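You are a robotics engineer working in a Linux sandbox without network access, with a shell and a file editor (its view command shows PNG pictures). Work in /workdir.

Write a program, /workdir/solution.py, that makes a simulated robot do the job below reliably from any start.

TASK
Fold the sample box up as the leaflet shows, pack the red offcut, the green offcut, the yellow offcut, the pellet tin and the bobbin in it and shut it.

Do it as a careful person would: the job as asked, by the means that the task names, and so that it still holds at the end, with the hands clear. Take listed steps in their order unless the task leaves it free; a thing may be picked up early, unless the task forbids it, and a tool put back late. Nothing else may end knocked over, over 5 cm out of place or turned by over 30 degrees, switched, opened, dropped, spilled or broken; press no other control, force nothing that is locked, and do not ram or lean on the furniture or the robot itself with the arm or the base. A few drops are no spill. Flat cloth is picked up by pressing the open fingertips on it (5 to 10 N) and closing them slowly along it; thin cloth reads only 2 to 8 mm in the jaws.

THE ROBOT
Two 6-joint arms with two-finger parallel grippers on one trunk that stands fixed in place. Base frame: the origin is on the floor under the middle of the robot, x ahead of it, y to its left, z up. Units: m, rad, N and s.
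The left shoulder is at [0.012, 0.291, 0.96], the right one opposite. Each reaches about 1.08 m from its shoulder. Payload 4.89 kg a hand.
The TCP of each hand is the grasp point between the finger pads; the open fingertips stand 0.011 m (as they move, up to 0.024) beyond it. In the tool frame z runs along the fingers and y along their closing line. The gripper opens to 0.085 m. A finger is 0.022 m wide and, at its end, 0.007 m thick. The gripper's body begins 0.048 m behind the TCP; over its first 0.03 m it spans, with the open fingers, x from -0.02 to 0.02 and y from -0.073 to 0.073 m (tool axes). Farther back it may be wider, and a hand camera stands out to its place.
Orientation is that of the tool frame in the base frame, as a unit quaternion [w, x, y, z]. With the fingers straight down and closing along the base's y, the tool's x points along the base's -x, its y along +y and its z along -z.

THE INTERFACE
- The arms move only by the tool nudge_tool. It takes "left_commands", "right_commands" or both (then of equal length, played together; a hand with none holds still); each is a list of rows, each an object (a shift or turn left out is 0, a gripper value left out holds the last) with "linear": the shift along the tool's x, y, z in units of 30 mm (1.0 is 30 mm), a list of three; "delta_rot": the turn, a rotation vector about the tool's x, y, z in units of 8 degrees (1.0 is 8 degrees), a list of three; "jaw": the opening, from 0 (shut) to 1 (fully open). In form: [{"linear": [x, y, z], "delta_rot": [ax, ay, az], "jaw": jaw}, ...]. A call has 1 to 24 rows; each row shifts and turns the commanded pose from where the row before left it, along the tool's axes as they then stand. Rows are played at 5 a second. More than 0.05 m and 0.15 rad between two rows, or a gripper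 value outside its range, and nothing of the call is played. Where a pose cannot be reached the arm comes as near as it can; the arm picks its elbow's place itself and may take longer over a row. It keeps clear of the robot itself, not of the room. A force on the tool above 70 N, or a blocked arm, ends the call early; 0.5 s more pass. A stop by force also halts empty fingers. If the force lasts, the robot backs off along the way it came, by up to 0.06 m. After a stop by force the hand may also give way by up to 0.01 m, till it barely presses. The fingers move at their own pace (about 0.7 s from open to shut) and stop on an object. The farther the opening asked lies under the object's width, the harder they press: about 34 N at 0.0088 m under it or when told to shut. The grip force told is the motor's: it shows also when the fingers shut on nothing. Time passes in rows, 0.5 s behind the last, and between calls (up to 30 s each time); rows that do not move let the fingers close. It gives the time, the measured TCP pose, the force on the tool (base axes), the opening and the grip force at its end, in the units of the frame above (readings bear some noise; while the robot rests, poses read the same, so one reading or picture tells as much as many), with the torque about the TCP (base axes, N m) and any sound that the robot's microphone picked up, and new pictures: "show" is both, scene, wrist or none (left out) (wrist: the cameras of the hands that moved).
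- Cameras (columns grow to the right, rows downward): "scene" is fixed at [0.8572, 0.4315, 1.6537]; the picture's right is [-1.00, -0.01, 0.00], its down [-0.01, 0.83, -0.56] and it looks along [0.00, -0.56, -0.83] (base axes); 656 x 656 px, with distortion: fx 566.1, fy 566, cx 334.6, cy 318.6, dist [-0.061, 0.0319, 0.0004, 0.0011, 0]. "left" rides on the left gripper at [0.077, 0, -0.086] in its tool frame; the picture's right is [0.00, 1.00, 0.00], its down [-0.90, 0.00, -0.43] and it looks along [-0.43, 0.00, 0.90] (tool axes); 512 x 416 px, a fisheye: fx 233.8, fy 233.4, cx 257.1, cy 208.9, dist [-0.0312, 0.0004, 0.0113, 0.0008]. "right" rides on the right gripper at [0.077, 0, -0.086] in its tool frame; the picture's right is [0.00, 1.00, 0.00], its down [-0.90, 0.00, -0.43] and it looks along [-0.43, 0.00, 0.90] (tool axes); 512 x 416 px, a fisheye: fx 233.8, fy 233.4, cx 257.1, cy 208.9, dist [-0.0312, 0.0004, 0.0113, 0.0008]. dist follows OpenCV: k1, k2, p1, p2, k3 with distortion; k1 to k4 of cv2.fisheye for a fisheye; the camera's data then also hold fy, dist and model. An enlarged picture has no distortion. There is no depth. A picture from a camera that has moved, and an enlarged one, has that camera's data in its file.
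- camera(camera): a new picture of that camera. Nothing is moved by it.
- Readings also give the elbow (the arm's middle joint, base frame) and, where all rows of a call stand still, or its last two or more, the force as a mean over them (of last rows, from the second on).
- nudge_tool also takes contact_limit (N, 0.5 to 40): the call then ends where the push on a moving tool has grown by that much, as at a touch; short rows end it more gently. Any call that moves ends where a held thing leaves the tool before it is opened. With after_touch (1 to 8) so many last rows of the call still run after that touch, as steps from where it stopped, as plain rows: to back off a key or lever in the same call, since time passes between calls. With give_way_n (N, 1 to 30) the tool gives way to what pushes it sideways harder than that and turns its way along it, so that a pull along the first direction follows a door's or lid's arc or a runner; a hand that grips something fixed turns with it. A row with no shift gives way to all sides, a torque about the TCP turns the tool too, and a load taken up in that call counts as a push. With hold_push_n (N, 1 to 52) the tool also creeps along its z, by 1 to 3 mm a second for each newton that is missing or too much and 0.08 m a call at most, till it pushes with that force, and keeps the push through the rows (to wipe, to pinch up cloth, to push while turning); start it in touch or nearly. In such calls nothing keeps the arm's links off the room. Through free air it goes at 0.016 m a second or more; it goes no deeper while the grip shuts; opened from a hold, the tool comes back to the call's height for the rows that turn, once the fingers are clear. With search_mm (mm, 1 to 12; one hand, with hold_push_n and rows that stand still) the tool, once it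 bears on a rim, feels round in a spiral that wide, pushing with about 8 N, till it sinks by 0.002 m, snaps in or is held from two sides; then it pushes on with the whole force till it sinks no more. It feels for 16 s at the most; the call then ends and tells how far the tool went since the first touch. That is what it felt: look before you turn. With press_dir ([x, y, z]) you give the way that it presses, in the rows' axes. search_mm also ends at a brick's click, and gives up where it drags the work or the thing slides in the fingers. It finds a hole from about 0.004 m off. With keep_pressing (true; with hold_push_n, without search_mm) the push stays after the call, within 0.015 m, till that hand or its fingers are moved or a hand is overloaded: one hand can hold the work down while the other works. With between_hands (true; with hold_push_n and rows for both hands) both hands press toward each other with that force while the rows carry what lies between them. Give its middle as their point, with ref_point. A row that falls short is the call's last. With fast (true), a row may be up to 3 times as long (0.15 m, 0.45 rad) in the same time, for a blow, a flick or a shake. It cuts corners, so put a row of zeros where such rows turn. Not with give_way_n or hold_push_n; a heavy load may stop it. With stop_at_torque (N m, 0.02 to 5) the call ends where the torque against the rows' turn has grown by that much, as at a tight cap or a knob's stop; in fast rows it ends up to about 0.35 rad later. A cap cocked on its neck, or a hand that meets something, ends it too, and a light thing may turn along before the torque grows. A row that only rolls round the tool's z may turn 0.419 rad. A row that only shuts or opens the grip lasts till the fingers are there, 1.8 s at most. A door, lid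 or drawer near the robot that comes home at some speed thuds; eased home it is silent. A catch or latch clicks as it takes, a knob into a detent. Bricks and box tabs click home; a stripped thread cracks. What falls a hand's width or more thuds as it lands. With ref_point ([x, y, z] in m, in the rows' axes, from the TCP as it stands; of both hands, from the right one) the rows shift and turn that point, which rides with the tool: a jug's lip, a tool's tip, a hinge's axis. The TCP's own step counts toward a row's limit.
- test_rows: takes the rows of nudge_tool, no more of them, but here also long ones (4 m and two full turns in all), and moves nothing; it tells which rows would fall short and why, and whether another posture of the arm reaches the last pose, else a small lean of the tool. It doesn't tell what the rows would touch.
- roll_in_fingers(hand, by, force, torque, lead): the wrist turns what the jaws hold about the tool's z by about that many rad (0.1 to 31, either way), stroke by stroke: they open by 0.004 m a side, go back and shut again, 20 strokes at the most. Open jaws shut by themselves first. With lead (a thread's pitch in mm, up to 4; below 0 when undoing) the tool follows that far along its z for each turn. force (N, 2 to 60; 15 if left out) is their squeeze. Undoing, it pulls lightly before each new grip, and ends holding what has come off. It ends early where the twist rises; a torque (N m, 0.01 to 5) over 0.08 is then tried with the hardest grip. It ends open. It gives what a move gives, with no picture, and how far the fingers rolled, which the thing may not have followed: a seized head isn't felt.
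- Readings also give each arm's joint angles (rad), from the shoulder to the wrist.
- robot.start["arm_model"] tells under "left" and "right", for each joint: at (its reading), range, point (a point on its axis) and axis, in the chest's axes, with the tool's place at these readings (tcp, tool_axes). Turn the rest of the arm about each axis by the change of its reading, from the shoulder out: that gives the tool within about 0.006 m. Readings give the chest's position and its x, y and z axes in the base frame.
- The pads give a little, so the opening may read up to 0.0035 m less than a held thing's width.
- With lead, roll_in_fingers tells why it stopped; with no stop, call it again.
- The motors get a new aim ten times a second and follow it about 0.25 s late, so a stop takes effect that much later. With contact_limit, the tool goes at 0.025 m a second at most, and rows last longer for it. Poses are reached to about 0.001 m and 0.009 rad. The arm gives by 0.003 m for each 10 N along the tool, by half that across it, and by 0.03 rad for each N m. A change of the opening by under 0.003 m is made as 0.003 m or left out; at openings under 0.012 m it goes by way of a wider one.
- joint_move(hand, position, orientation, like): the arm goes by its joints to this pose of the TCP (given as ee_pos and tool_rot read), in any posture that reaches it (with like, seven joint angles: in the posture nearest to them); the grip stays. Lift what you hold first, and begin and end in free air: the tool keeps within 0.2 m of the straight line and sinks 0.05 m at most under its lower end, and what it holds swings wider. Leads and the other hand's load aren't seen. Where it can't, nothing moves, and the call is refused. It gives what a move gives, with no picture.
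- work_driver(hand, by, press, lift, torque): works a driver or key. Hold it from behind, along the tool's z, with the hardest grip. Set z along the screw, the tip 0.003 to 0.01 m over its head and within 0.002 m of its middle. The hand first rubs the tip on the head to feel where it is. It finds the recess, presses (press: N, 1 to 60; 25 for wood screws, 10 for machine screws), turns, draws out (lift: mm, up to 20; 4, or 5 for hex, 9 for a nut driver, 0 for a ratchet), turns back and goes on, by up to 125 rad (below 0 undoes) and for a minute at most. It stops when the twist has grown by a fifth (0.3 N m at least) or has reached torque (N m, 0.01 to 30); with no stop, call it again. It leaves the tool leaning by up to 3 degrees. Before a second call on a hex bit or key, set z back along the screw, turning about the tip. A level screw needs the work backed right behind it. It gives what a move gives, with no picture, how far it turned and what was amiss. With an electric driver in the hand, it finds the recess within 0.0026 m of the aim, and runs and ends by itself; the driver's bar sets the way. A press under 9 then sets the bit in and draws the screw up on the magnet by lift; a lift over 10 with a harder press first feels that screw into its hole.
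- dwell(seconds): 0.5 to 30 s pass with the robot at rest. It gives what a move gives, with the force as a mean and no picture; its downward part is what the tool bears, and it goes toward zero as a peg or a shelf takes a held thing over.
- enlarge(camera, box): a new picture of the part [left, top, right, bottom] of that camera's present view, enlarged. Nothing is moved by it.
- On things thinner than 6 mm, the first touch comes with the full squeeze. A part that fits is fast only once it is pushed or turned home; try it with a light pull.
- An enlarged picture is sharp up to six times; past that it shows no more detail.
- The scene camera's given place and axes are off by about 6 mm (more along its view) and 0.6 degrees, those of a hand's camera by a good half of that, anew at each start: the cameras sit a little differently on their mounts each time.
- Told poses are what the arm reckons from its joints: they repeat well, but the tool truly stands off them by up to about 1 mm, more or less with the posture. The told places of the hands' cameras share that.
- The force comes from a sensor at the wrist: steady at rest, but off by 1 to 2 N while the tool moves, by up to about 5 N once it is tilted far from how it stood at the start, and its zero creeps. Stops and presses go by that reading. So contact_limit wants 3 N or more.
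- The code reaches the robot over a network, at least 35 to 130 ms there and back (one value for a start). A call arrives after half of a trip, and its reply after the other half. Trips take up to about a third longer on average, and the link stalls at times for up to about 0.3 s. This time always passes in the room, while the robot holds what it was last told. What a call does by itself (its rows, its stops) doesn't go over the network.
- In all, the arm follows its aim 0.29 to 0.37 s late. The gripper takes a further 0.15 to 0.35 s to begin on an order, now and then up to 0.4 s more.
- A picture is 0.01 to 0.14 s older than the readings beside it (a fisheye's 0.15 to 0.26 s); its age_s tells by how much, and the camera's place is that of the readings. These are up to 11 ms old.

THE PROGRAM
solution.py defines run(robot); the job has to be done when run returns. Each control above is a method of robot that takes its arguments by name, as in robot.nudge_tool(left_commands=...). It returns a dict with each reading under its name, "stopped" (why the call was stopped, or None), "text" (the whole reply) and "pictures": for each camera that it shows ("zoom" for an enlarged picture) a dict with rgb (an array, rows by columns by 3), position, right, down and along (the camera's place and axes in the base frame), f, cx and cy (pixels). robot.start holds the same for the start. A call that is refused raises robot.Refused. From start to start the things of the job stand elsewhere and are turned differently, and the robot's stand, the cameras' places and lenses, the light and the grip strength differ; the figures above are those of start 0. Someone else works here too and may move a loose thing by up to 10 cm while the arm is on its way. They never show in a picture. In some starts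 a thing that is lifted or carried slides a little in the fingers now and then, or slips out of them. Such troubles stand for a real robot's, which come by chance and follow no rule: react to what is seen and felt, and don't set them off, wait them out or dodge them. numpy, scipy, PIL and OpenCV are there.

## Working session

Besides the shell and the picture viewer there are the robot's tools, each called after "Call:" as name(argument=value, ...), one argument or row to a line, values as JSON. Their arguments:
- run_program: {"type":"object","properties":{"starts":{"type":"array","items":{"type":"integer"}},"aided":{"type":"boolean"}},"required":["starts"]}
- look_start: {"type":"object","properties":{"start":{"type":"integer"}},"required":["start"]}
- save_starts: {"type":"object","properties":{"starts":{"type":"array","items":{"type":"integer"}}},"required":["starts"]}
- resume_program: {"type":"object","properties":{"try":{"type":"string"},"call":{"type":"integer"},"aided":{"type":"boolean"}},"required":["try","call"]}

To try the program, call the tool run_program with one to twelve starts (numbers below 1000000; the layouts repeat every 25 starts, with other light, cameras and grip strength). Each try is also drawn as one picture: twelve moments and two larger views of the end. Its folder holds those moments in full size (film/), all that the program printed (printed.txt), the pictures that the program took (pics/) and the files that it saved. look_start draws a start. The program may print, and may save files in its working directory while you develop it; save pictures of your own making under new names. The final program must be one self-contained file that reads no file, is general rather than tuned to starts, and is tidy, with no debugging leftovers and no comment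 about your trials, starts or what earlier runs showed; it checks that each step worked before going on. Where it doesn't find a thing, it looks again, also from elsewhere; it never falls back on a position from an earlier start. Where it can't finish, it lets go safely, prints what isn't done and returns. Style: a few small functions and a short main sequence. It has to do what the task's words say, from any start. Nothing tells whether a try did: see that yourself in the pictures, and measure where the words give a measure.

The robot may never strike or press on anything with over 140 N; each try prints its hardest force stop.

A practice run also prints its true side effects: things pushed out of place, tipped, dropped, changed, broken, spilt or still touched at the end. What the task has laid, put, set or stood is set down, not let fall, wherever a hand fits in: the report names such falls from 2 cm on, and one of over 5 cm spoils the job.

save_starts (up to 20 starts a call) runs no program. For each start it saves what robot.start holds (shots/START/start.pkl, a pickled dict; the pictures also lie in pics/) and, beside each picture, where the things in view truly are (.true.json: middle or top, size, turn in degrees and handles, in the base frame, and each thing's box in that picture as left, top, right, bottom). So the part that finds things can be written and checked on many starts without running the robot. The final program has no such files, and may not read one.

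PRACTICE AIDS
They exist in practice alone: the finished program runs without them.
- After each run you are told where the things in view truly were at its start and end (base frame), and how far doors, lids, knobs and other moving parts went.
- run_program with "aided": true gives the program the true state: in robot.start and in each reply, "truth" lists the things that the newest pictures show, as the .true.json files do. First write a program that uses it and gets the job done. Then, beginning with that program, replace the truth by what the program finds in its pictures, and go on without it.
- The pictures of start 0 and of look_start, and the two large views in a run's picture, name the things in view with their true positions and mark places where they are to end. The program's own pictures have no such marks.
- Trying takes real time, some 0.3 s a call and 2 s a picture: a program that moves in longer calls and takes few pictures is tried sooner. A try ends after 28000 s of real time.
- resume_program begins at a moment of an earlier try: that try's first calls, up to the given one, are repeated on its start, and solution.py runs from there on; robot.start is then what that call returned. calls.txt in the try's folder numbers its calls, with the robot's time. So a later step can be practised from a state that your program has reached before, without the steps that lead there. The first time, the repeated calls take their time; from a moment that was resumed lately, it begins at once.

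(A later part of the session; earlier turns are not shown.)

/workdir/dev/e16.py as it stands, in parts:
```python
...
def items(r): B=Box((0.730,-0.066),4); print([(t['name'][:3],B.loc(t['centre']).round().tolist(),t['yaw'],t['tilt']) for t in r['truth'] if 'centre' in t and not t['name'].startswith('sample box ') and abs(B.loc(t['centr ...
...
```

View /workdir/pics/sheet.png

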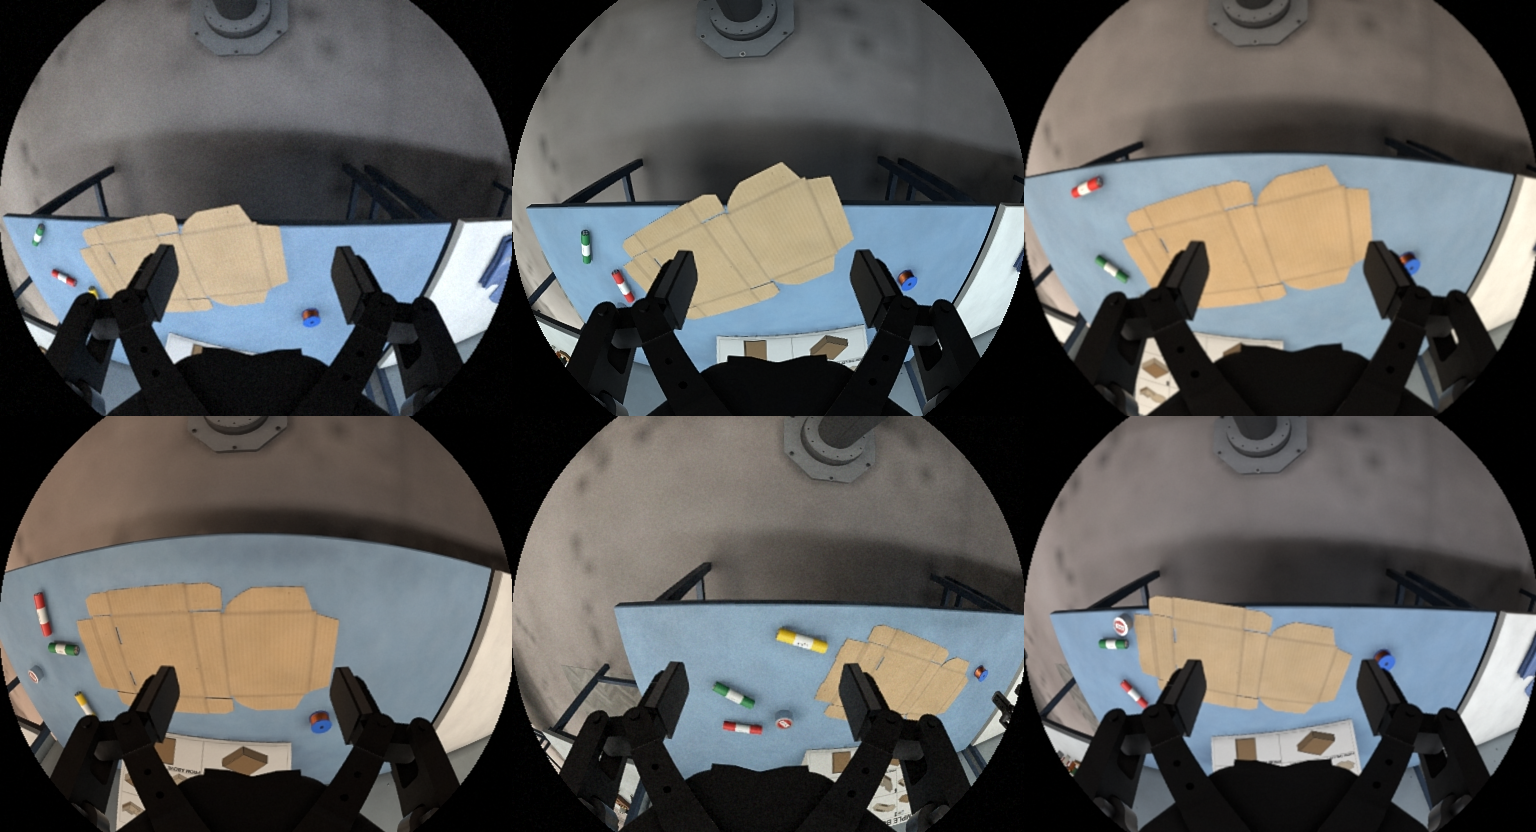

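```bash
cd /workdir; for r in 030 036 037 044 046; do echo "## $r"; cut -c1-170 runs/${r}_*/printed.txt | tail -24; done; for r in 038 039 040 041 042 043; do echo "## $r"; sed -n '/^def run/,$p' runs/${r}_*/solution.py | grep -n "U(\|for seg" | cut -c1-260; done
```

```text
## 030
pry [-7.7 -2.9  1.3] [29.2 34.8]
STOP stopped in row 12 (right hand): the force on the tool changed by as mu
limit -28.9 27.5
over t=26.8 l:e[ 4.1  0.6 -0.2] F[ 3.4  1.8 40.2] r:e[-1.   0.4  1.2] F[-4.9  0.6  4.5]
   held box[0.725, -0.066, 0.741] y7.0 t0 lbe=-4 lfe=-4 ls=137
   side box[0.725, -0.066, 0.741] y7.0 t0 ls=79
pry [ 8.3 -1.9  2.3] [29.7 36.9]
STOP stopped in row 11 (right hand): the force on the tool changed by as mu
limit -26.6 29.1
over t=49.8 l:e[ 2.6  0.  -0.1] F[-2.   2.1 41.4] r:e[ 1.  -0.6  0.9] F[ 4.9 -2.3  3.4]
   held box[0.723, -0.067, 0.741] y7.0 t0 ls=79 rbe=-4 rfe=-4 rs=137
   side box[0.723, -0.067, 0.741] y7.0 t0 ls=79 rs=79
   bent box[0.717, -0.067, 0.741] y3.0 t0 ls=79 rfe=161 rs=94
   ear box[0.717, -0.067, 0.741] y3.0 t0 ls=79 rfe=89 rs=71
   bent box[0.723, -0.066, 0.741] y5.0 t0 lfe=157 ls=91 rs=71
   ear box[0.723, -0.066, 0.741] y5.0 t0 lfe=87 ls=71 rfe=89 rs=71
OFF left (array([ -3. ,  -2.7, -20.1]), 1.14) 
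   bent box[0.723, -0.065, 0.741] y5.0 t0 lfe=87 ls=71 rbe=142 rfe=89 rs=78
   ear box[0.723, -0.065, 0.741] y5.0 t0 lfe=87 ls=71 rbe=79 rfe=89 rs=74
   bent box[0.723, -0.065, 0.741] y5.0 t0 lbe=143 lfe=87 ls=79 rfe=89 rs=74
   ear box[0.723, -0.065, 0.741] y5.0 t0 lbe=79 lfe=87 ls=74 rfe=89 rs=74
   end box[0.724, -0.066, 0.741] y5.0 t0 lbe=79 lfe=87 ls=74 rbe=79 rfe=89 rs=74
## 036
    box[0.724, -0.066, 0.741] y5.0 t0 lbe=79 lfe=87 ls=74 rbe=79 rfe=89 rs=74
pry [-0.4 -8.   3.7] [82.7 40.2]
   hook box[0.724, -0.065, 0.741] y4.0 t0 iw=9 lbe=79 lfe=87 rbe=79 rfe=89 rs=74 wt=38
   50 box[0.725, -0.065, 0.741] y4.0 t0 fw=47 iw=3 lbe=79 lfe=87 rbe=79 rfe=89 rs=74 wt=23
   90 box[0.725, -0.065, 0.741] y4.0 t0 fw=82 iw=2 lbe=79 lfe=87 rbe=79 rfe=89 rs=74 wt=20
   rest box[0.725, -0.065, 0.741] y4.0 t0 fw=44 iw=3 lbe=79 lfe=87 rbe=79 rfe=89 rs=74 wt=20
OFF left (array([ -1.1,  -2.2, -18.6]), 1.07) 
A [ 0.4 -0.2  1.3] 0.0852
    box[0.724, -0.064, 0.741] y4.0 t0 fw=43 iw=3 lbe=79 lfe=87 rbe=79 rfe=89 rs=74 wt=20
B [-0.3  0.  -0.1] 0.0684
    box[0.725, -0.065, 0.741] y4.0 t0 fw=43 iw=3 lbe=78 lfe=87 rbe=77 rfe=89 rs=88 wt=20
pressed [0.2 0.3 3.1] 0.0684
    box[0.726, -0.065, 0.741] y4.0 t0 fw=43 iw=3 lbe=75 lfe=87 rbe=77 rfe=89 rs=92 wt=20
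## 037
    box[0.725, -0.065, 0.741] y4.0 t0 fw=44 iw=3 lbe=79 lfe=87 rbe=79 rfe=89 rs=74 wt=20
OFF left (array([ -0.9,  -2.4, -18.3]), 1.07) 
A0 [0.3 0.1 1.4] 0.0852
    box[0.725, -0.064, 0.741] y4.0 t0 fw=43 iw=3 lbe=79 lfe=87 ls=74 rbe=79 rfe=89 wt=20
A [-0.2  0.   2. ] 0.0852
    box[0.725, -0.064, 0.741] y4.0 t0 fw=43 iw=3 lbe=79 lfe=88 rbe=79 rfe=89 rs=74 wt=20
B [0.  0.  3.4] 0.0676
    box[0.724, -0.065, 0.741] y4.0 t0 fw=43 iw=3 lbe=78 lfe=87 rbe=77 rfe=89 rs=92 wt=20
pressed [ 0.8 -0.5  7.3] 0.068
    box[0.724, -0.065, 0.741] y4.0 t0 fw=43 iw=3 lbe=78 lfe=87 rbe=77 rfe=89 rs=92 wt=20
## 044
    box[0.724, -0.066, 0.741] y5.0 t0 fw=90 iw=110 lbe=76 ls=92 rbe=76 rs=92 wt=70
left off [-0.2 -0.3  4.2] [0.7 1.  0. ] 0.0092 23.1 [110.1, 90.0, 70.0]
open [-0.  -0.3  0.4] [ 0.3  1.1 -1.8] 0.0185 0.1 [108.3, 89.8, 70.4]
up [-0.4  0.3 -0.1] [-0.2  0.9 -1.8] 0.0185 0.1 [70.5, 108.2, 89.8]
52 [-2.5 -0.9  7.6] [0.  1.2 1.8] 0.0 20.2 [70.8, 107.9, 89.7]
48 [-5.2  0.1 14.6] [0.1 1.1 5.6] 0.0 19.5 [71.7, 107.0, 89.6]
>> heard: click, click
44 [-6.9  0.1 20.1] [0.1 1.7 7.9] 0.0 20.1 [86.8, 92.4, 89.4]
OFF right (array([ 0.3,  1.8, 11.1]), 0.23) 
40 [-8.7 -0.5 27. ] [ 0.3  1.8 11.1] 0.0 20.0 [94.6, 84.5, 89.5]
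OFF right (array([ 0.3,  1.8, 15. ]), 0.31) 
36 [-8.8  0.4 35.1] [ 0.3  1.8 15. ] 0.0 19.5 [94.9, 84.3, 89.5]
rest [-0.8 -0.6  0.6] [ 0.2  1.3 -2. ] 0.0 20.5 [94.9, 89.4, 84.3]
## 046
    box[0.728, -0.066, 0.742] y4.0 t0 lbe=76 lf=99 llw=98 ls=90 rbe=76 rlw=19 rs=90
[4.3 1.3 2.2] [-23.6  18.1]
   mid box[0.728, -0.066, 0.742] y4.0 t0 lbe=76 lf=99 llw=98 ls=90 rbe=76 rlw=145 rs=90
[0.9 1.6 5.2] [-28.2   6.3]
   flat box[0.728, -0.066, 0.742] y4.0 t0 lbe=76 lf=99 llw=98 ls=90 rbe=76 rlw=172 rs=90
   rest box[0.728, -0.066, 0.742] y4.0 t0 lbe=76 lf=99 llw=98 ls=90 rbe=76 rlw=98 rs=90
OFF right (array([ -2.7,   1.7, -21.5]), 1.16) 
STOP stopped in row 4 (right hand): the force on the tool passed its limit at 70 N (the readings are from after the stop); the commanded pose is now the measured one
[ 0.3 -0.5  0. ]
   30 box[0.729, -0.066, 0.742] y4.0 t0 fw=90 iw=84 lf=99 lfe=90 lid=4 llw=98 ls=90 rs=90 wt=95
[ 0.8 -0.1  0.4]
   90 box[0.729, -0.066, 0.742] y4.0 t0 fw=90 iw=84 lbe=76 lfe=90 ls=90 rbe=76 rs=90 wt=95
## 038
5:    def U(d,z,lean,w=None,do=2.5):
8:    g.go(right=[U(85,110,20,60),U(80,72,35,60)]); f0=g.force(h)
10:    for seg in ([(57,66,35,60),(38,73,35,60),(20,77,35,60)],[(0,76,35,60),(-18,69,35,55)],[(-30,61,33,48),(-36,52,30)],[(-36,43,26),(-33,35,22)],[(-29,29,17),(-23,24.5,12)],[(-18,22,8),(-13.5,21.5,4)]):
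11:        ok=g.go(right=[U(*p) for p in seg],step=0.006); rep(seg[-1])
13:    g.go(right=[U(-7,21,0,7)]*4); rep('pinch'); print(g.last['text'][-200:])
14:    g.go(right=[U(-16,21,0,25)]*4+[U(-16,100,0,25)],step=0.02)
## 039
5:    def U(d,z,lean,w=None,do=2.5):
10:    for seg in ([(-23,24.5,12)],[(-18,22,8),(-13.5,21.5,4)]):
11:        ok=g.go(right=[U(*p) for p in seg],step=0.006); rep(seg[-1])
13:    g.go(right=[U(-7,21,0,7)]*4); rep('pinch'); print(g.last['text'][-200:])
14:    g.go(right=[U(-16,21,0,25)]*4+[U(-16,100,0,25)],step=0.02)
## 040
5:    def U(d,z,lean,w=None,do=2.5):
10:    for seg in ([(-35,29,17),(-33,21,11)],[(-29,13,5),(-27,7,0),(-27,4,-2)],[(-22,4,-1.5),(-18,4,-1)],[(-14,4,-0.5),(-11,4,0)]):
11:        ok=g.go(right=[U(*p) for p in seg],step=0.005)
12:        if not ok: g.go(right=[U(*seg[-1])],step=0.005)
15:    g.go(right=[U(-6,4,0,6)]*4); rep('pinch'); print(g.last.keys())
16:    g.go(right=[U(-10,4,0,13)]*4); rep('loose')
17:    g.go(right=[U(-16,4,0,25)]*4); rep('open'); g.zoom('scene',B.p(0,-60,30),0.17)
## 041
## 042
## 043
```

```bash
cd /workdir; cat > /tmp/t.py <<'E'
import cv2,numpy as np,json
rows=[]
for n in ('red offcut','green offcut','yellow offcut','pellet tin','bobbin'):
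    r=[]
    for s in range(12):
        best=None
        for c in ('left','right'):
            T=json.load(open(f'shots/{s}/pics/000_{c}.true.json'))['things']
            for t in T:
                if t['name']==n:
                    b=t['box']; a=(b[2]-b[0])*(b[3]-b[1])
                    if best is None or a>best[0]: best=(a,c,b)
        if best is None: r.append(np.zeros((130,130,3),np.uint8)); continue
        im=cv2.imread(f'shots/{s}/pics/000_{best[1]}.png'); b=best[2]; h=max(b[2]-b[0],b[3]-b[1])//2+6
        r.append(cv2.resize(cv2.getRectSubPix(im,(2*h,2*h),((b[0]+b[2])/2,(b[1]+b[3])/2)),(130,130),interpolation=cv2.INTER_CUBIC))
    rows.append(np.hstack(r))
top=np.vstack(rows)
ims=[cv2.imread(f'runs/052_start6/pics/{f}.png') for f in ('298_right','316_right','330_left')]
b=np.hstack(ims); b=cv2.copyMakeBorder(b,0,0,0,top.shape[1]-b.shape[1],0)
cv2.imwrite('pics/sheet.png',np.vstack([top,b]))
E
python3 /tmp/t.py
```

```text
Traceback (most recent call last):
  File "/tmp/t.py", line 11, in <module>
    b=t['box']; a=(b[2]-b[0])*(b[3]-b[1])
      ~^^^^^^^
KeyError: 'box'
```

View /workdir/pics/sheet.png

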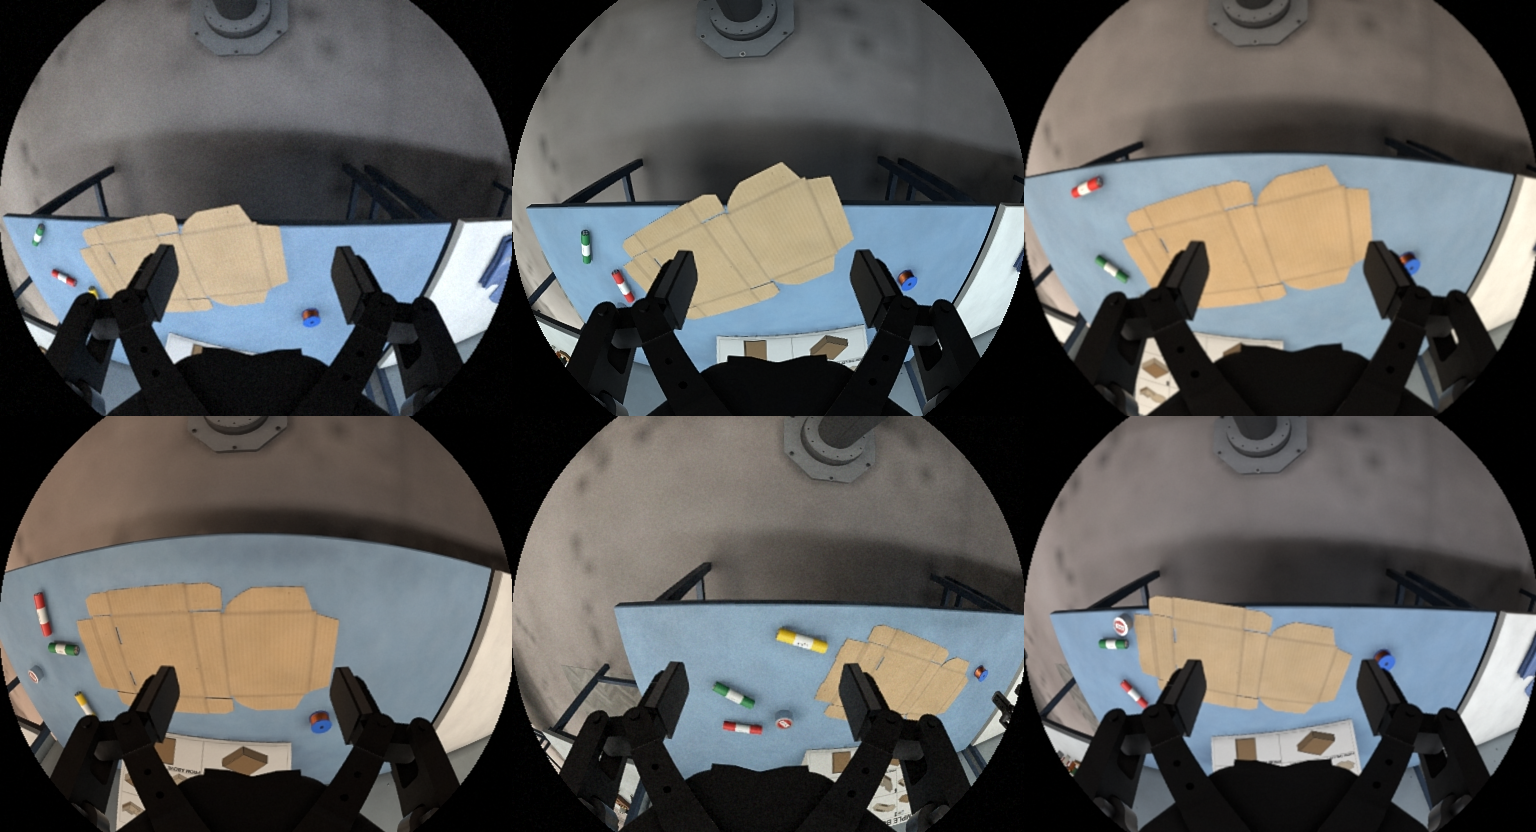

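```bash
cd /workdir; sed -i "s/if t\['name'\]==n:/if t['name']==n and 'box' in t:/" /tmp/t.py; python3 /tmp/t.py
```

```text
(no output)
```

View /workdir/pics/sheet.png

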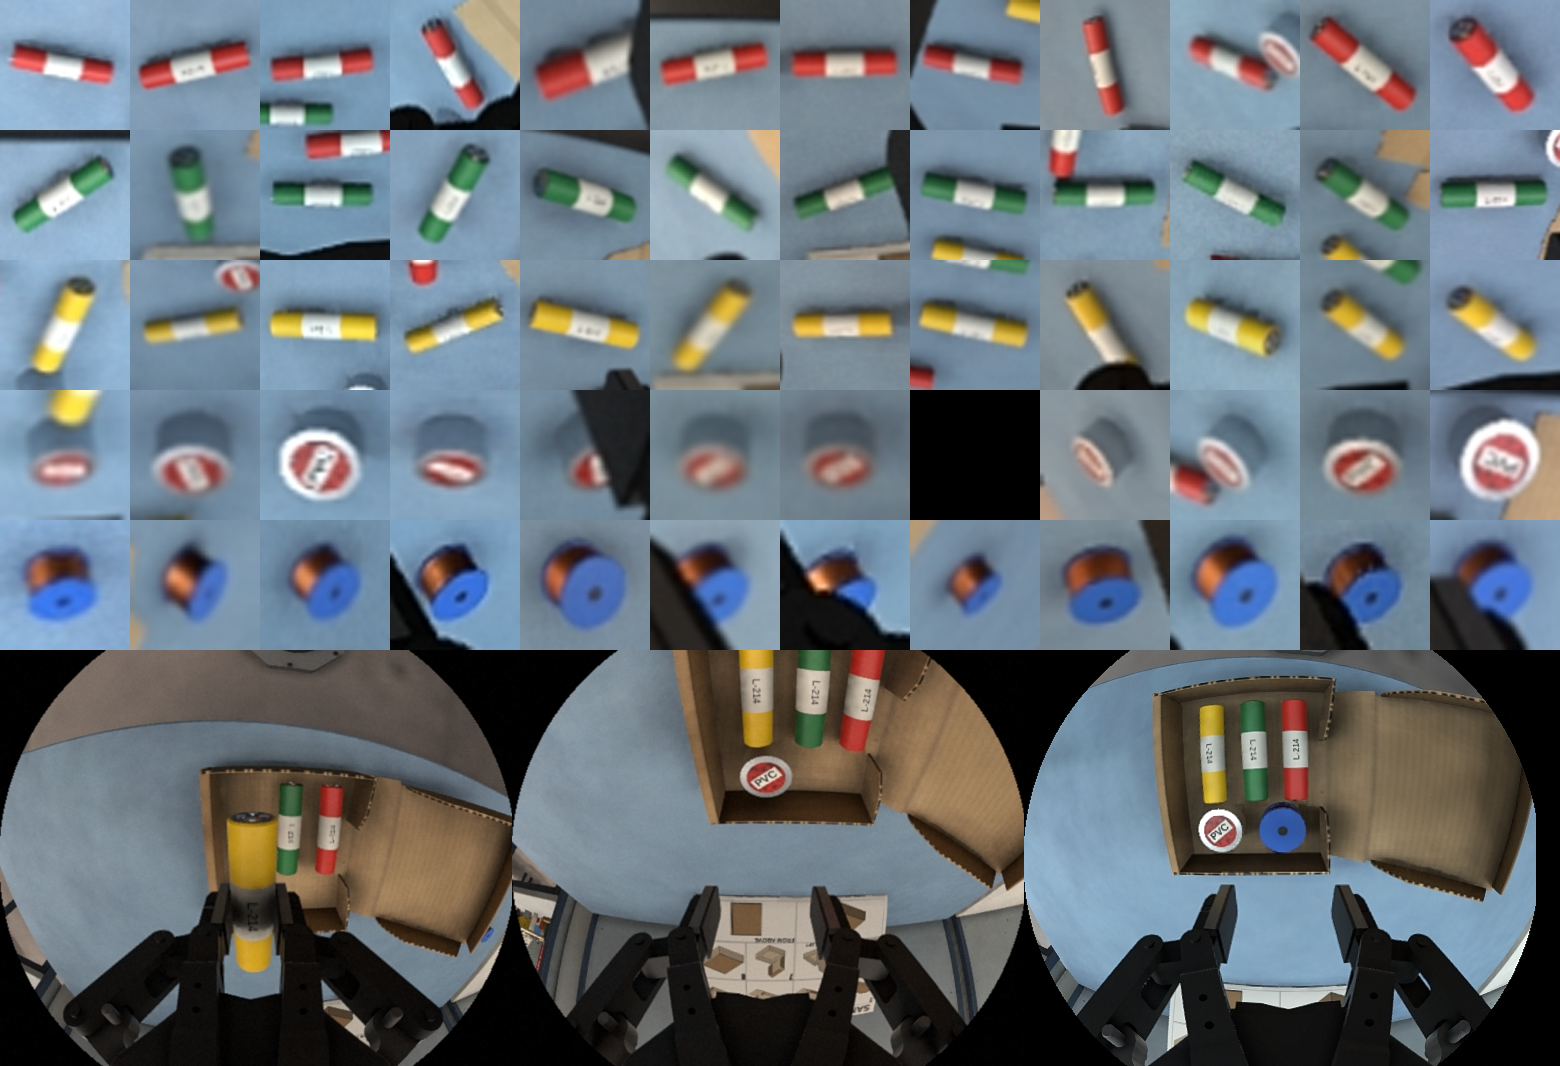

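```bash
cd /workdir; cat > dev/vt.py <<'E'
import cv2,numpy as np,json,glob,pickle
np.set_printoptions(suppress=True,precision=2,linewidth=200)
def loadpic(f):
    c=json.load(open(f[:-4]+'.json')); c['rgb']=cv2.imread(f)[:,:,::-1].copy(); return c
def proj(c,P):
    q=(np.asarray(P)-c['position'])@np.array([c['right'],c['down'],c['along']]).T
    r=np.hypot(q[...,0],q[...,1])+1e-9; t=np.arctan2(r,q[...,2]); k=c['dist']; d=t*(1+k[0]*t**2+k[1]*t**4+k[2]*t**6+k[3]*t**8)/r
    return np.stack([c['cx']+c['f']*d*q[...,0],c['cy']+c['fy']*d*q[...,1]],-1)
E
cat > /tmp/t.py <<'E'
exec(open('dev/vt.py').read())
def feat(c,P):
    uv=proj(c,P).round().astype(int); ok=(uv[:,0]>=0)&(uv[:,0]<512)&(uv[:,1]>=0)&(uv[:,1]<416)
    v=c['rgb'][uv[ok,1],uv[ok,0]].astype(float)+4
    v=v[v.max(1)>50]
    if len(v)==0: return np.full(3,np.nan)
    L=np.log(v); return np.median(np.c_[L[:,0]-L[:,1],L[:,2]-L[:,1],L[:,1]],0)
rs=np.random.RandomState(0)
for s in range(12):
  T={t['name']:t for t in json.load(open(f'shots/{s}/pics/000_scene.true.json'))['things']}
  for h in ('left','right'):
    c=loadpic(f'shots/{s}/pics/000_{h}.png'); b=np.array(T['sample box']['centre'])
    sg=1 if h=='left' else -1
    tab=feat(c,np.c_[rs.uniform(.72,.95,300),rs.uniform(.25,.39,300) if sg>0 else rs.uniform(-.55,-.3,300),np.full(300,.74)])
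    card=feat(c,b+np.c_[rs.uniform(-.08,.08,300),rs.uniform(-.1,.2,300),np.zeros(300)])
    floor=feat(c,np.c_[rs.uniform(.35,.5,300),rs.uniform(-.3,.3,300),np.full(300,.74)])
    o=f'{s}{h[0]} tab{tab} card{card-tab} floor{floor-tab}'
    for n in (('bobbin',) if sg>0 else ('red offcut','green offcut','yellow offcut')):
        t=T.get(n)
        if t is None: continue
        y=np.radians(t['yaw']); u=np.array([np.cos(y),np.sin(y),0])
        P=np.array([t['centre']+u*d+[0,0,.008] for d in (-.038,-.03,.03,.038)]) if 'off' in n else np.array([np.array(t['centre'])+[.012*np.cos(a),.012*np.sin(a),.015] for a in range(6)])
        o+=f' {n[:3]}{feat(c,P)-tab}'
    print(o)
for f in sorted(glob.glob('runs/052_start6/pics/*right.png')):
    c=loadpic(f); v=np.log(c['rgb'].reshape(-1,3).astype(float)+4); m=(v[:,2]-v[:,0]>.15)&(v[:,1]>4); k=(v[:,2]-v[:,0]<-.35)&(v[:,1]>3.8)
    print(f[-13:],[np.median(np.c_[v[q,0]-v[q,1],v[q,2]-v[q,1],v[q,1]],0) for q in (m,k)])
E
python3 /tmp/t.py
```

```text
0l tab[-0.21  0.19  5.18] card[ 0.31 -0.36  0.07] floor[ 0.22 -0.17 -0.35] bob[-0.48  0.48 -0.37]
0r tab[-0.19  0.15  5.24] card[ 0.31 -0.35  0.03] floor[ 0.2  -0.14 -0.59] red[ 0.7  -0.05 -0.39] gre[-0.51 -0.45 -0.19] yel[ 0.28 -1.05  0.2 ]
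1l tab[-0.01  0.04  4.98] card[ 0.14 -0.26  0.05] floor[ 0.02 -0.   -0.34] bob[nan nan nan]
1r tab[-0.19  0.15  5.06] card[ 0.32 -0.39  0.01] floor[ 0.21 -0.15 -0.53] red[ 0.93 -0.15 -0.38] gre[-0.54 -0.58 -0.2 ] yel[ 0.32 -0.87  0.2 ]
2l tab[ 0.1  -0.23  5.04] card[ 0.01 -0.01  0.02] floor[-0.1   0.23 -0.39] bob[-0.66  0.83 -0.37]
2r tab[-0.22  0.15  5.13] card[ 0.32 -0.38  0.03] floor[ 0.21 -0.14 -0.51] red[ 0.94 -0.08 -0.64] gre[-0.33 -0.28 -0.19] yel[ 0.32 -1.12  0.31]
3l tab[-0.26  0.17  5.14] card[ 0.34 -0.39  0.05] floor[ 0.25 -0.18 -0.41] bob[-0.34  0.45 -0.38]
3r tab[-0.19  0.14  5.1 ] card[ 0.32 -0.37  0.05] floor[ 0.22 -0.14 -0.59] red[ 1.07 -0.22 -0.85] gre[-0.34 -0.48 -0.07] yel[ 0.35 -1.1   0.1 ]
4l tab[ 0.18 -0.29  5.02] card[ 0.01 -0.01  0.02] floor[-0.09  0.22 -0.34] bob[-0.56  0.79 -0.3 ]
4r tab[-0.17  0.11  5.01] card[ 0.32 -0.39  0.  ] floor[ 0.22 -0.15 -0.54] red[ 1.09 -0.11 -0.73] gre[-0.56 -0.6  -0.18] yel[ 0.33 -1.24  0.27]
5l tab[-0.13  0.08  5.16] card[ 0.32 -0.39  0.05] floor[ 0.22 -0.16 -0.4 ] bob[-0.33  0.44 -0.38]
5r tab[-0.14  0.07  5.02] card[ 0.31 -0.39  0.02] floor[ 0.22 -0.15 -0.55] red[ 1.12 -0.19 -0.69] gre[-0.4  -0.52 -0.11] yel[ 0.33 -1.17  0.22]
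6l tab[-0.22  0.15  5.15] card[ 0.33 -0.39  0.03] floor[ 0.22 -0.16 -0.52] bob[-0.31  0.42 -0.35]
6r tab[-0.11  0.07  4.98] card[ 0.31 -0.38  0.03] floor[ 0.21 -0.14 -0.55] red[ 1.08 -0.13 -0.69] gre[-0.17 -0.15 -0.1 ] yel[ 0.28 -0.78  0.26]
7l tab[-0.15  0.1   4.94] card[ 0.33 -0.4   0.05] floor[ 0.22 -0.15 -0.41] bob[-0.36  0.42 -0.81]
7r tab[-0.17  0.13  4.98] card[ 0.33 -0.39  0.06] floor[ 0.22 -0.15 -0.53] red[ 0.39 -0.03 -0.15] gre[-0.41 -0.5  -0.05] yel[ 0.3  -0.75  0.26]
8l tab[-0.11  0.07  5.  ] card[ 0.33 -0.4   0.03] floor[ 0.28 -0.2  -0.43] bob[-0.45  0.5  -0.42]
8r tab[-0.17  0.12  5.06] card[ 0.31 -0.37  0.08] floor[ 0.22 -0.14 -0.61] red[ 1.16 -0.21 -0.63] gre[-0.36 -0.45 -0.06] yel[ 0.35 -1.36  0.3 ]
9l tab[ 0.11 -0.24  5.15] card[ 0.01 -0.02  0.03] floor[-0.07  0.18 -0.39] bob[-0.66  0.8  -0.33]
9r tab[-0.16  0.1   5.1 ] card[ 0.3  -0.36  0.06] floor[ 0.21 -0.14 -0.51] red[ 0.65 -0.03 -0.37] gre[-0.36 -0.47 -0.08] yel[ 0.26 -0.96  0.3 ]
10l tab[-0.18  0.1   4.98] card[ 0.34 -0.4   0.05] floor[ 0.26 -0.18 -0.43] bob[-0.35  0.47 -0.38]
10r tab[-0.15  0.09  4.93] card[ 0.33 -0.39  0.08] floor[ 0.23 -0.15 -0.52] red[ 1.18 -0.12 -0.76] gre[-0.4  -0.39 -0.15] yel[ 0.31 -0.88  0.25]
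11l tab[-0.19  0.16  5.09] card[ 0.33 -0.39  0.07] floor[ 0.24 -0.16 -0.32] bob[-0.27  0.41 -0.3 ]
11r tab[-0.15  0.15  5.08] card[ 0.32 -0.38  0.05] floor[ 0.22 -0.14 -0.51] red[ 1.26 -0.2  -0.81] gre[-0.33 -0.46 -0.07] yel[ 0.34 -1.35  0.19]
261_right.png [array([-0.12,  0.08,  4.74]), array([ 0.25, -0.34,  4.3 ])]
264_right.png [array([-0.12,  0.08,  4.99]), array([ 0.22, -0.32,  4.78])]
272_right.png [array([-0.11,  0.08,  4.98]), array([ 0.23, -0.32,  4.66])]
277_right.png [array([-0.11,  0.08,  4.85]), array([ 0.23, -0.33,  4.57])]
285_right.png [array([-0.11,  0.08,  4.98]), array([ 0.23, -0.32,  4.66])]
290_right.png [array([-0.11,  0.08,  4.98]), array([ 0.23, -0.32,  4.64])]
298_right.png [array([-0.11,  0.08,  4.92]), array([ 0.23, -0.33,  4.63])]
303_right.png [array([-0.11,  0.08,  5.04]), array([ 0.23, -0.32,  4.69])]
310_right.png [array([-0.12,  0.08,  4.96]), array([ 0.23, -0.33,  4.58])]
316_right.png [array([-0.12,  0.08,  4.96]), array([ 0.23, -0.33,  4.57])]
```

```bash
cd /workdir; sed -n '/^def run/,$p' runs/046_start6/solution.py | head -14; grep -n "def flatten" -A12 runs/046_start6/solution.py | tail -14; head -20 runs/046_start6/printed.txt | cut -c1-150; python3 - <<'E'
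import pickle
for s in range(12):
    st=pickle.load(open(f'/workdir/shots/{s}/start.pkl','rb')); print(s,st['left_ee_pos'],st['left_tool_rot'],st['right_ee_pos'],st['right_tool_rot'])
print({k:type(v) for k,v in st['pictures']['left'].items()})
E
```

```text
def run(robot):
    g=Rig(robot); h='left'; g.jaw['right']=0
    B=look(g,h)
    K=Crease(B,(86.8,240),(1,0),(0,1),w=0.045)
    g.go(left=[K.at(-60,100),K.at(50,90),K.at(50,60),K.at(50,3)]); f0=g.force(h)
    g.go(left=[K.at(*p) for p in [(41,3),(36,7),(30,11),(17,18),(4,25),(-10,28),(-20,23),(-26,16)]],step=0.01); print(np.round(B.R.T@(g.force(h)-f0),1),K.where(g,h)); ang(g,(h,),'mid')
    g.go(left=[K.at(-29,8),K.at(-30,2)]+[K.at(-30,2)]*15,step=0.005); print(np.round(B.R.T@(g.force(h)-f0),1),K.where(g,h)); ang(g,(h,),'flat')
    g.go(left=[K.at(-26,16),K.at(-12,28),K.at(10,32),K.at(10,90)],step=0.012); B=look(g,h,'rest')
    lift_off(g,'right',0.1)
    g.go(right=[B.tip((0,-30,120),tilt((1,0,0),20,DOWN))])
    hold(g,'right',B,(0,-45),tilt((1,0,0),20,DOWN),25)
    C=Crease(B,(0,81.5),(0,1),(-1,0),w=0.06,lean=10)
    g.go(left=[C.at(215,100),C.at(215,5)]); f0=g.force(h)
    g.go(left=[C.at(205,5),C.at(200,5)]+[C.arc(200-a/6,a+1) for a in range(2,31,4)],step=0.008); print(np.round(B.R.T@(g.force(h)-f0),1)); ang(g,(h,),'30')
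162:def flatten(g,h,B,o,u,cam,L,hold_rows=15):
163-    C=Crease(B,o,u,cam); g.go(**{h:[C.at(L+8,110)]})
164-    pry(g,h,C,L); ang(g,(h,),'pried')
165-    K=Crease(B,o,u,cam,lean=0,w=0)
166-    g.go(**{h:[C.at(L+14,40),C.at(L+14,60)]})
167-    g.go(**{h:[K.at(L+18,60)]*4+[K.at(L+18,3)]}); f0=g.force(h)
168-    g.go(**{h:[K.at(*p) for p in [(51,6),(46,11),(36,17),(24,22),(12,27),(0,28),(-12,23),(-20,16)]]},step=0.01); print(np.round(B.R.T@(g.force(h)-f0),1),K.where(g,h)); ang(g,(h,),'mid')
169-    g.go(**{h:[K.at(-24,8),K.at(-25,0)]+[K.at(-25,0)]*hold_rows},step=0.005); print(np.round(B.R.T@(g.force(h)-f0),1),K.where(g,h)); ang(g,(h,),'flat')
170-    g.go(**{h:[K.at(-20,16),K.at(-8,28),K.at(10,32),K.at(30,32),K.at(30,80)]},step=0.012); ang(g,(h,),'rest')
171-def run(robot):
172-    g=Rig(robot); h='left'; g.jaw['right']=0
173-    B=look(g,h)
174-    K=Crease(B,(86.8,240),(1,0),(0,1),w=0.045)
    box[0.728, -0.066, 0.742] y4.0 t0 lbe=76 lf=99 llw=98 ls=90 rbe=76 rlw=19 rs=90
[4.3 1.3 2.2] [-23.6  18.1]
   mid box[0.728, -0.066, 0.742] y4.0 t0 lbe=76 lf=99 llw=98 ls=90 rbe=76 rlw=145 rs=90
[0.9 1.6 5.2] [-28.2   6.3]
   flat box[0.728, -0.066, 0.742] y4.0 t0 lbe=76 lf=99 llw=98 ls=90 rbe=76 rlw=172 rs=90
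   rest box[0.728, -0.066, 0.742] y4.0 t0 lbe=76 lf=99 llw=98 ls=90 rbe=76 rlw=98 rs=90
OFF right (array([ -2.7,   1.7, -21.5]), 1.16) 
STOP stopped in row 4 (right hand): the force on the tool passed its limit at 70 N (the readings are from after the stop); the commanded pose is now t
[ 0.3 -0.5  0. ]
   30 box[0.729, -0.066, 0.742] y4.0 t0 fw=90 iw=84 lf=99 lfe=90 lid=4 llw=98 ls=90 rs=90 wt=95
[ 0.8 -0.1  0.4]
   90 box[0.729, -0.066, 0.742] y4.0 t0 fw=90 iw=84 lbe=76 lfe=90 ls=90 rbe=76 rs=90 wt=95
0 [0.5527, 0.0934, 1.0292] [0.0, 0.0, 1.0, 0.0] [0.5662, -0.5007, 1.0478] [0.001, 0.0, 1.0, 0.0]
1 [0.5295, 0.1836, 1.013] [0.0, 0.0, 1.0, 0.0] [0.6344, -0.3092, 0.9986] [0.0, 0.0, 1.0, 0.0]
2 [0.5399, 0.1508, 1.0742] [0.0, 0.0, 1.0, 0.0] [0.6007, -0.2775, 1.0492] [0.0, 0.0, 1.0, 0.0]
3 [0.5483, 0.1164, 1.0272] [0.0, 0.0, 1.0, 0.0] [0.5195, -0.3189, 1.039] [0.002, 0.0, 1.0, 0.0]
4 [0.676, 0.2889, 1.0315] [0.0, 0.0, 1.0, 0.0] [0.6642, -0.3686, 0.975] [0.0, 0.0, 1.0, 0.0]
5 [0.588, 0.1112, 1.0063] [0.0, 0.0, 1.0, 0.0] [0.5632, -0.3517, 1.0806] [0.0, -0.001, 1.0, 0.0]
6 [0.552, 0.0964, 1.0479] [0.0, 0.0, 1.0, 0.0] [0.6511, -0.3334, 1.071] [0.0, 0.0, 1.0, 0.0]
7 [0.551, 0.1041, 1.0474] [0.0, 0.001, 1.0, 0.0] [0.6029, -0.3413, 0.9858] [-0.001, 0.0, 1.0, 0.0]
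8 [0.6534, 0.095, 0.9961] [0.0, 0.0, 1.0, 0.0] [0.457, -0.4077, 1.055] [0.0, 0.002, 1.0, 0.0]
9 [0.6537, 0.1497, 0.9769] [-0.001, 0.001, 1.0, 0.0] [0.5172, -0.2918, 1.0511] [0.0, 0.0, 1.0, 0.0]
10 [0.5513, 0.1023, 1.0808] [0.0, 0.0, 1.0, 0.0] [0.588, -0.4205, 1.0163] [0.0, 0.0, 1.0, 0.0]
11 [0.5512, 0.0986, 1.0797] [0.0, 0.0, 1.0, 0.0] [0.6185, -0.4116, 0.9909] [-0.001, 0.0, 1.0, 0.001]
{'position': <class 'numpy.ndarray'>, 'right': <class 'numpy.ndarray'>, 'down': <class 'numpy.ndarray'>, 'along': <class 'numpy.ndarray'>, 'f': <class 'float'>, 'cx': <class 'float'>, 'cy': <class 'float'>, 'fy': <class 'float'>, 'dist': <class 'numpy.ndarray'>, 'model': <class 'str'>, 'age_s': <class 'float'>, 'rgb': <class 'numpy.ndarray'>}
```

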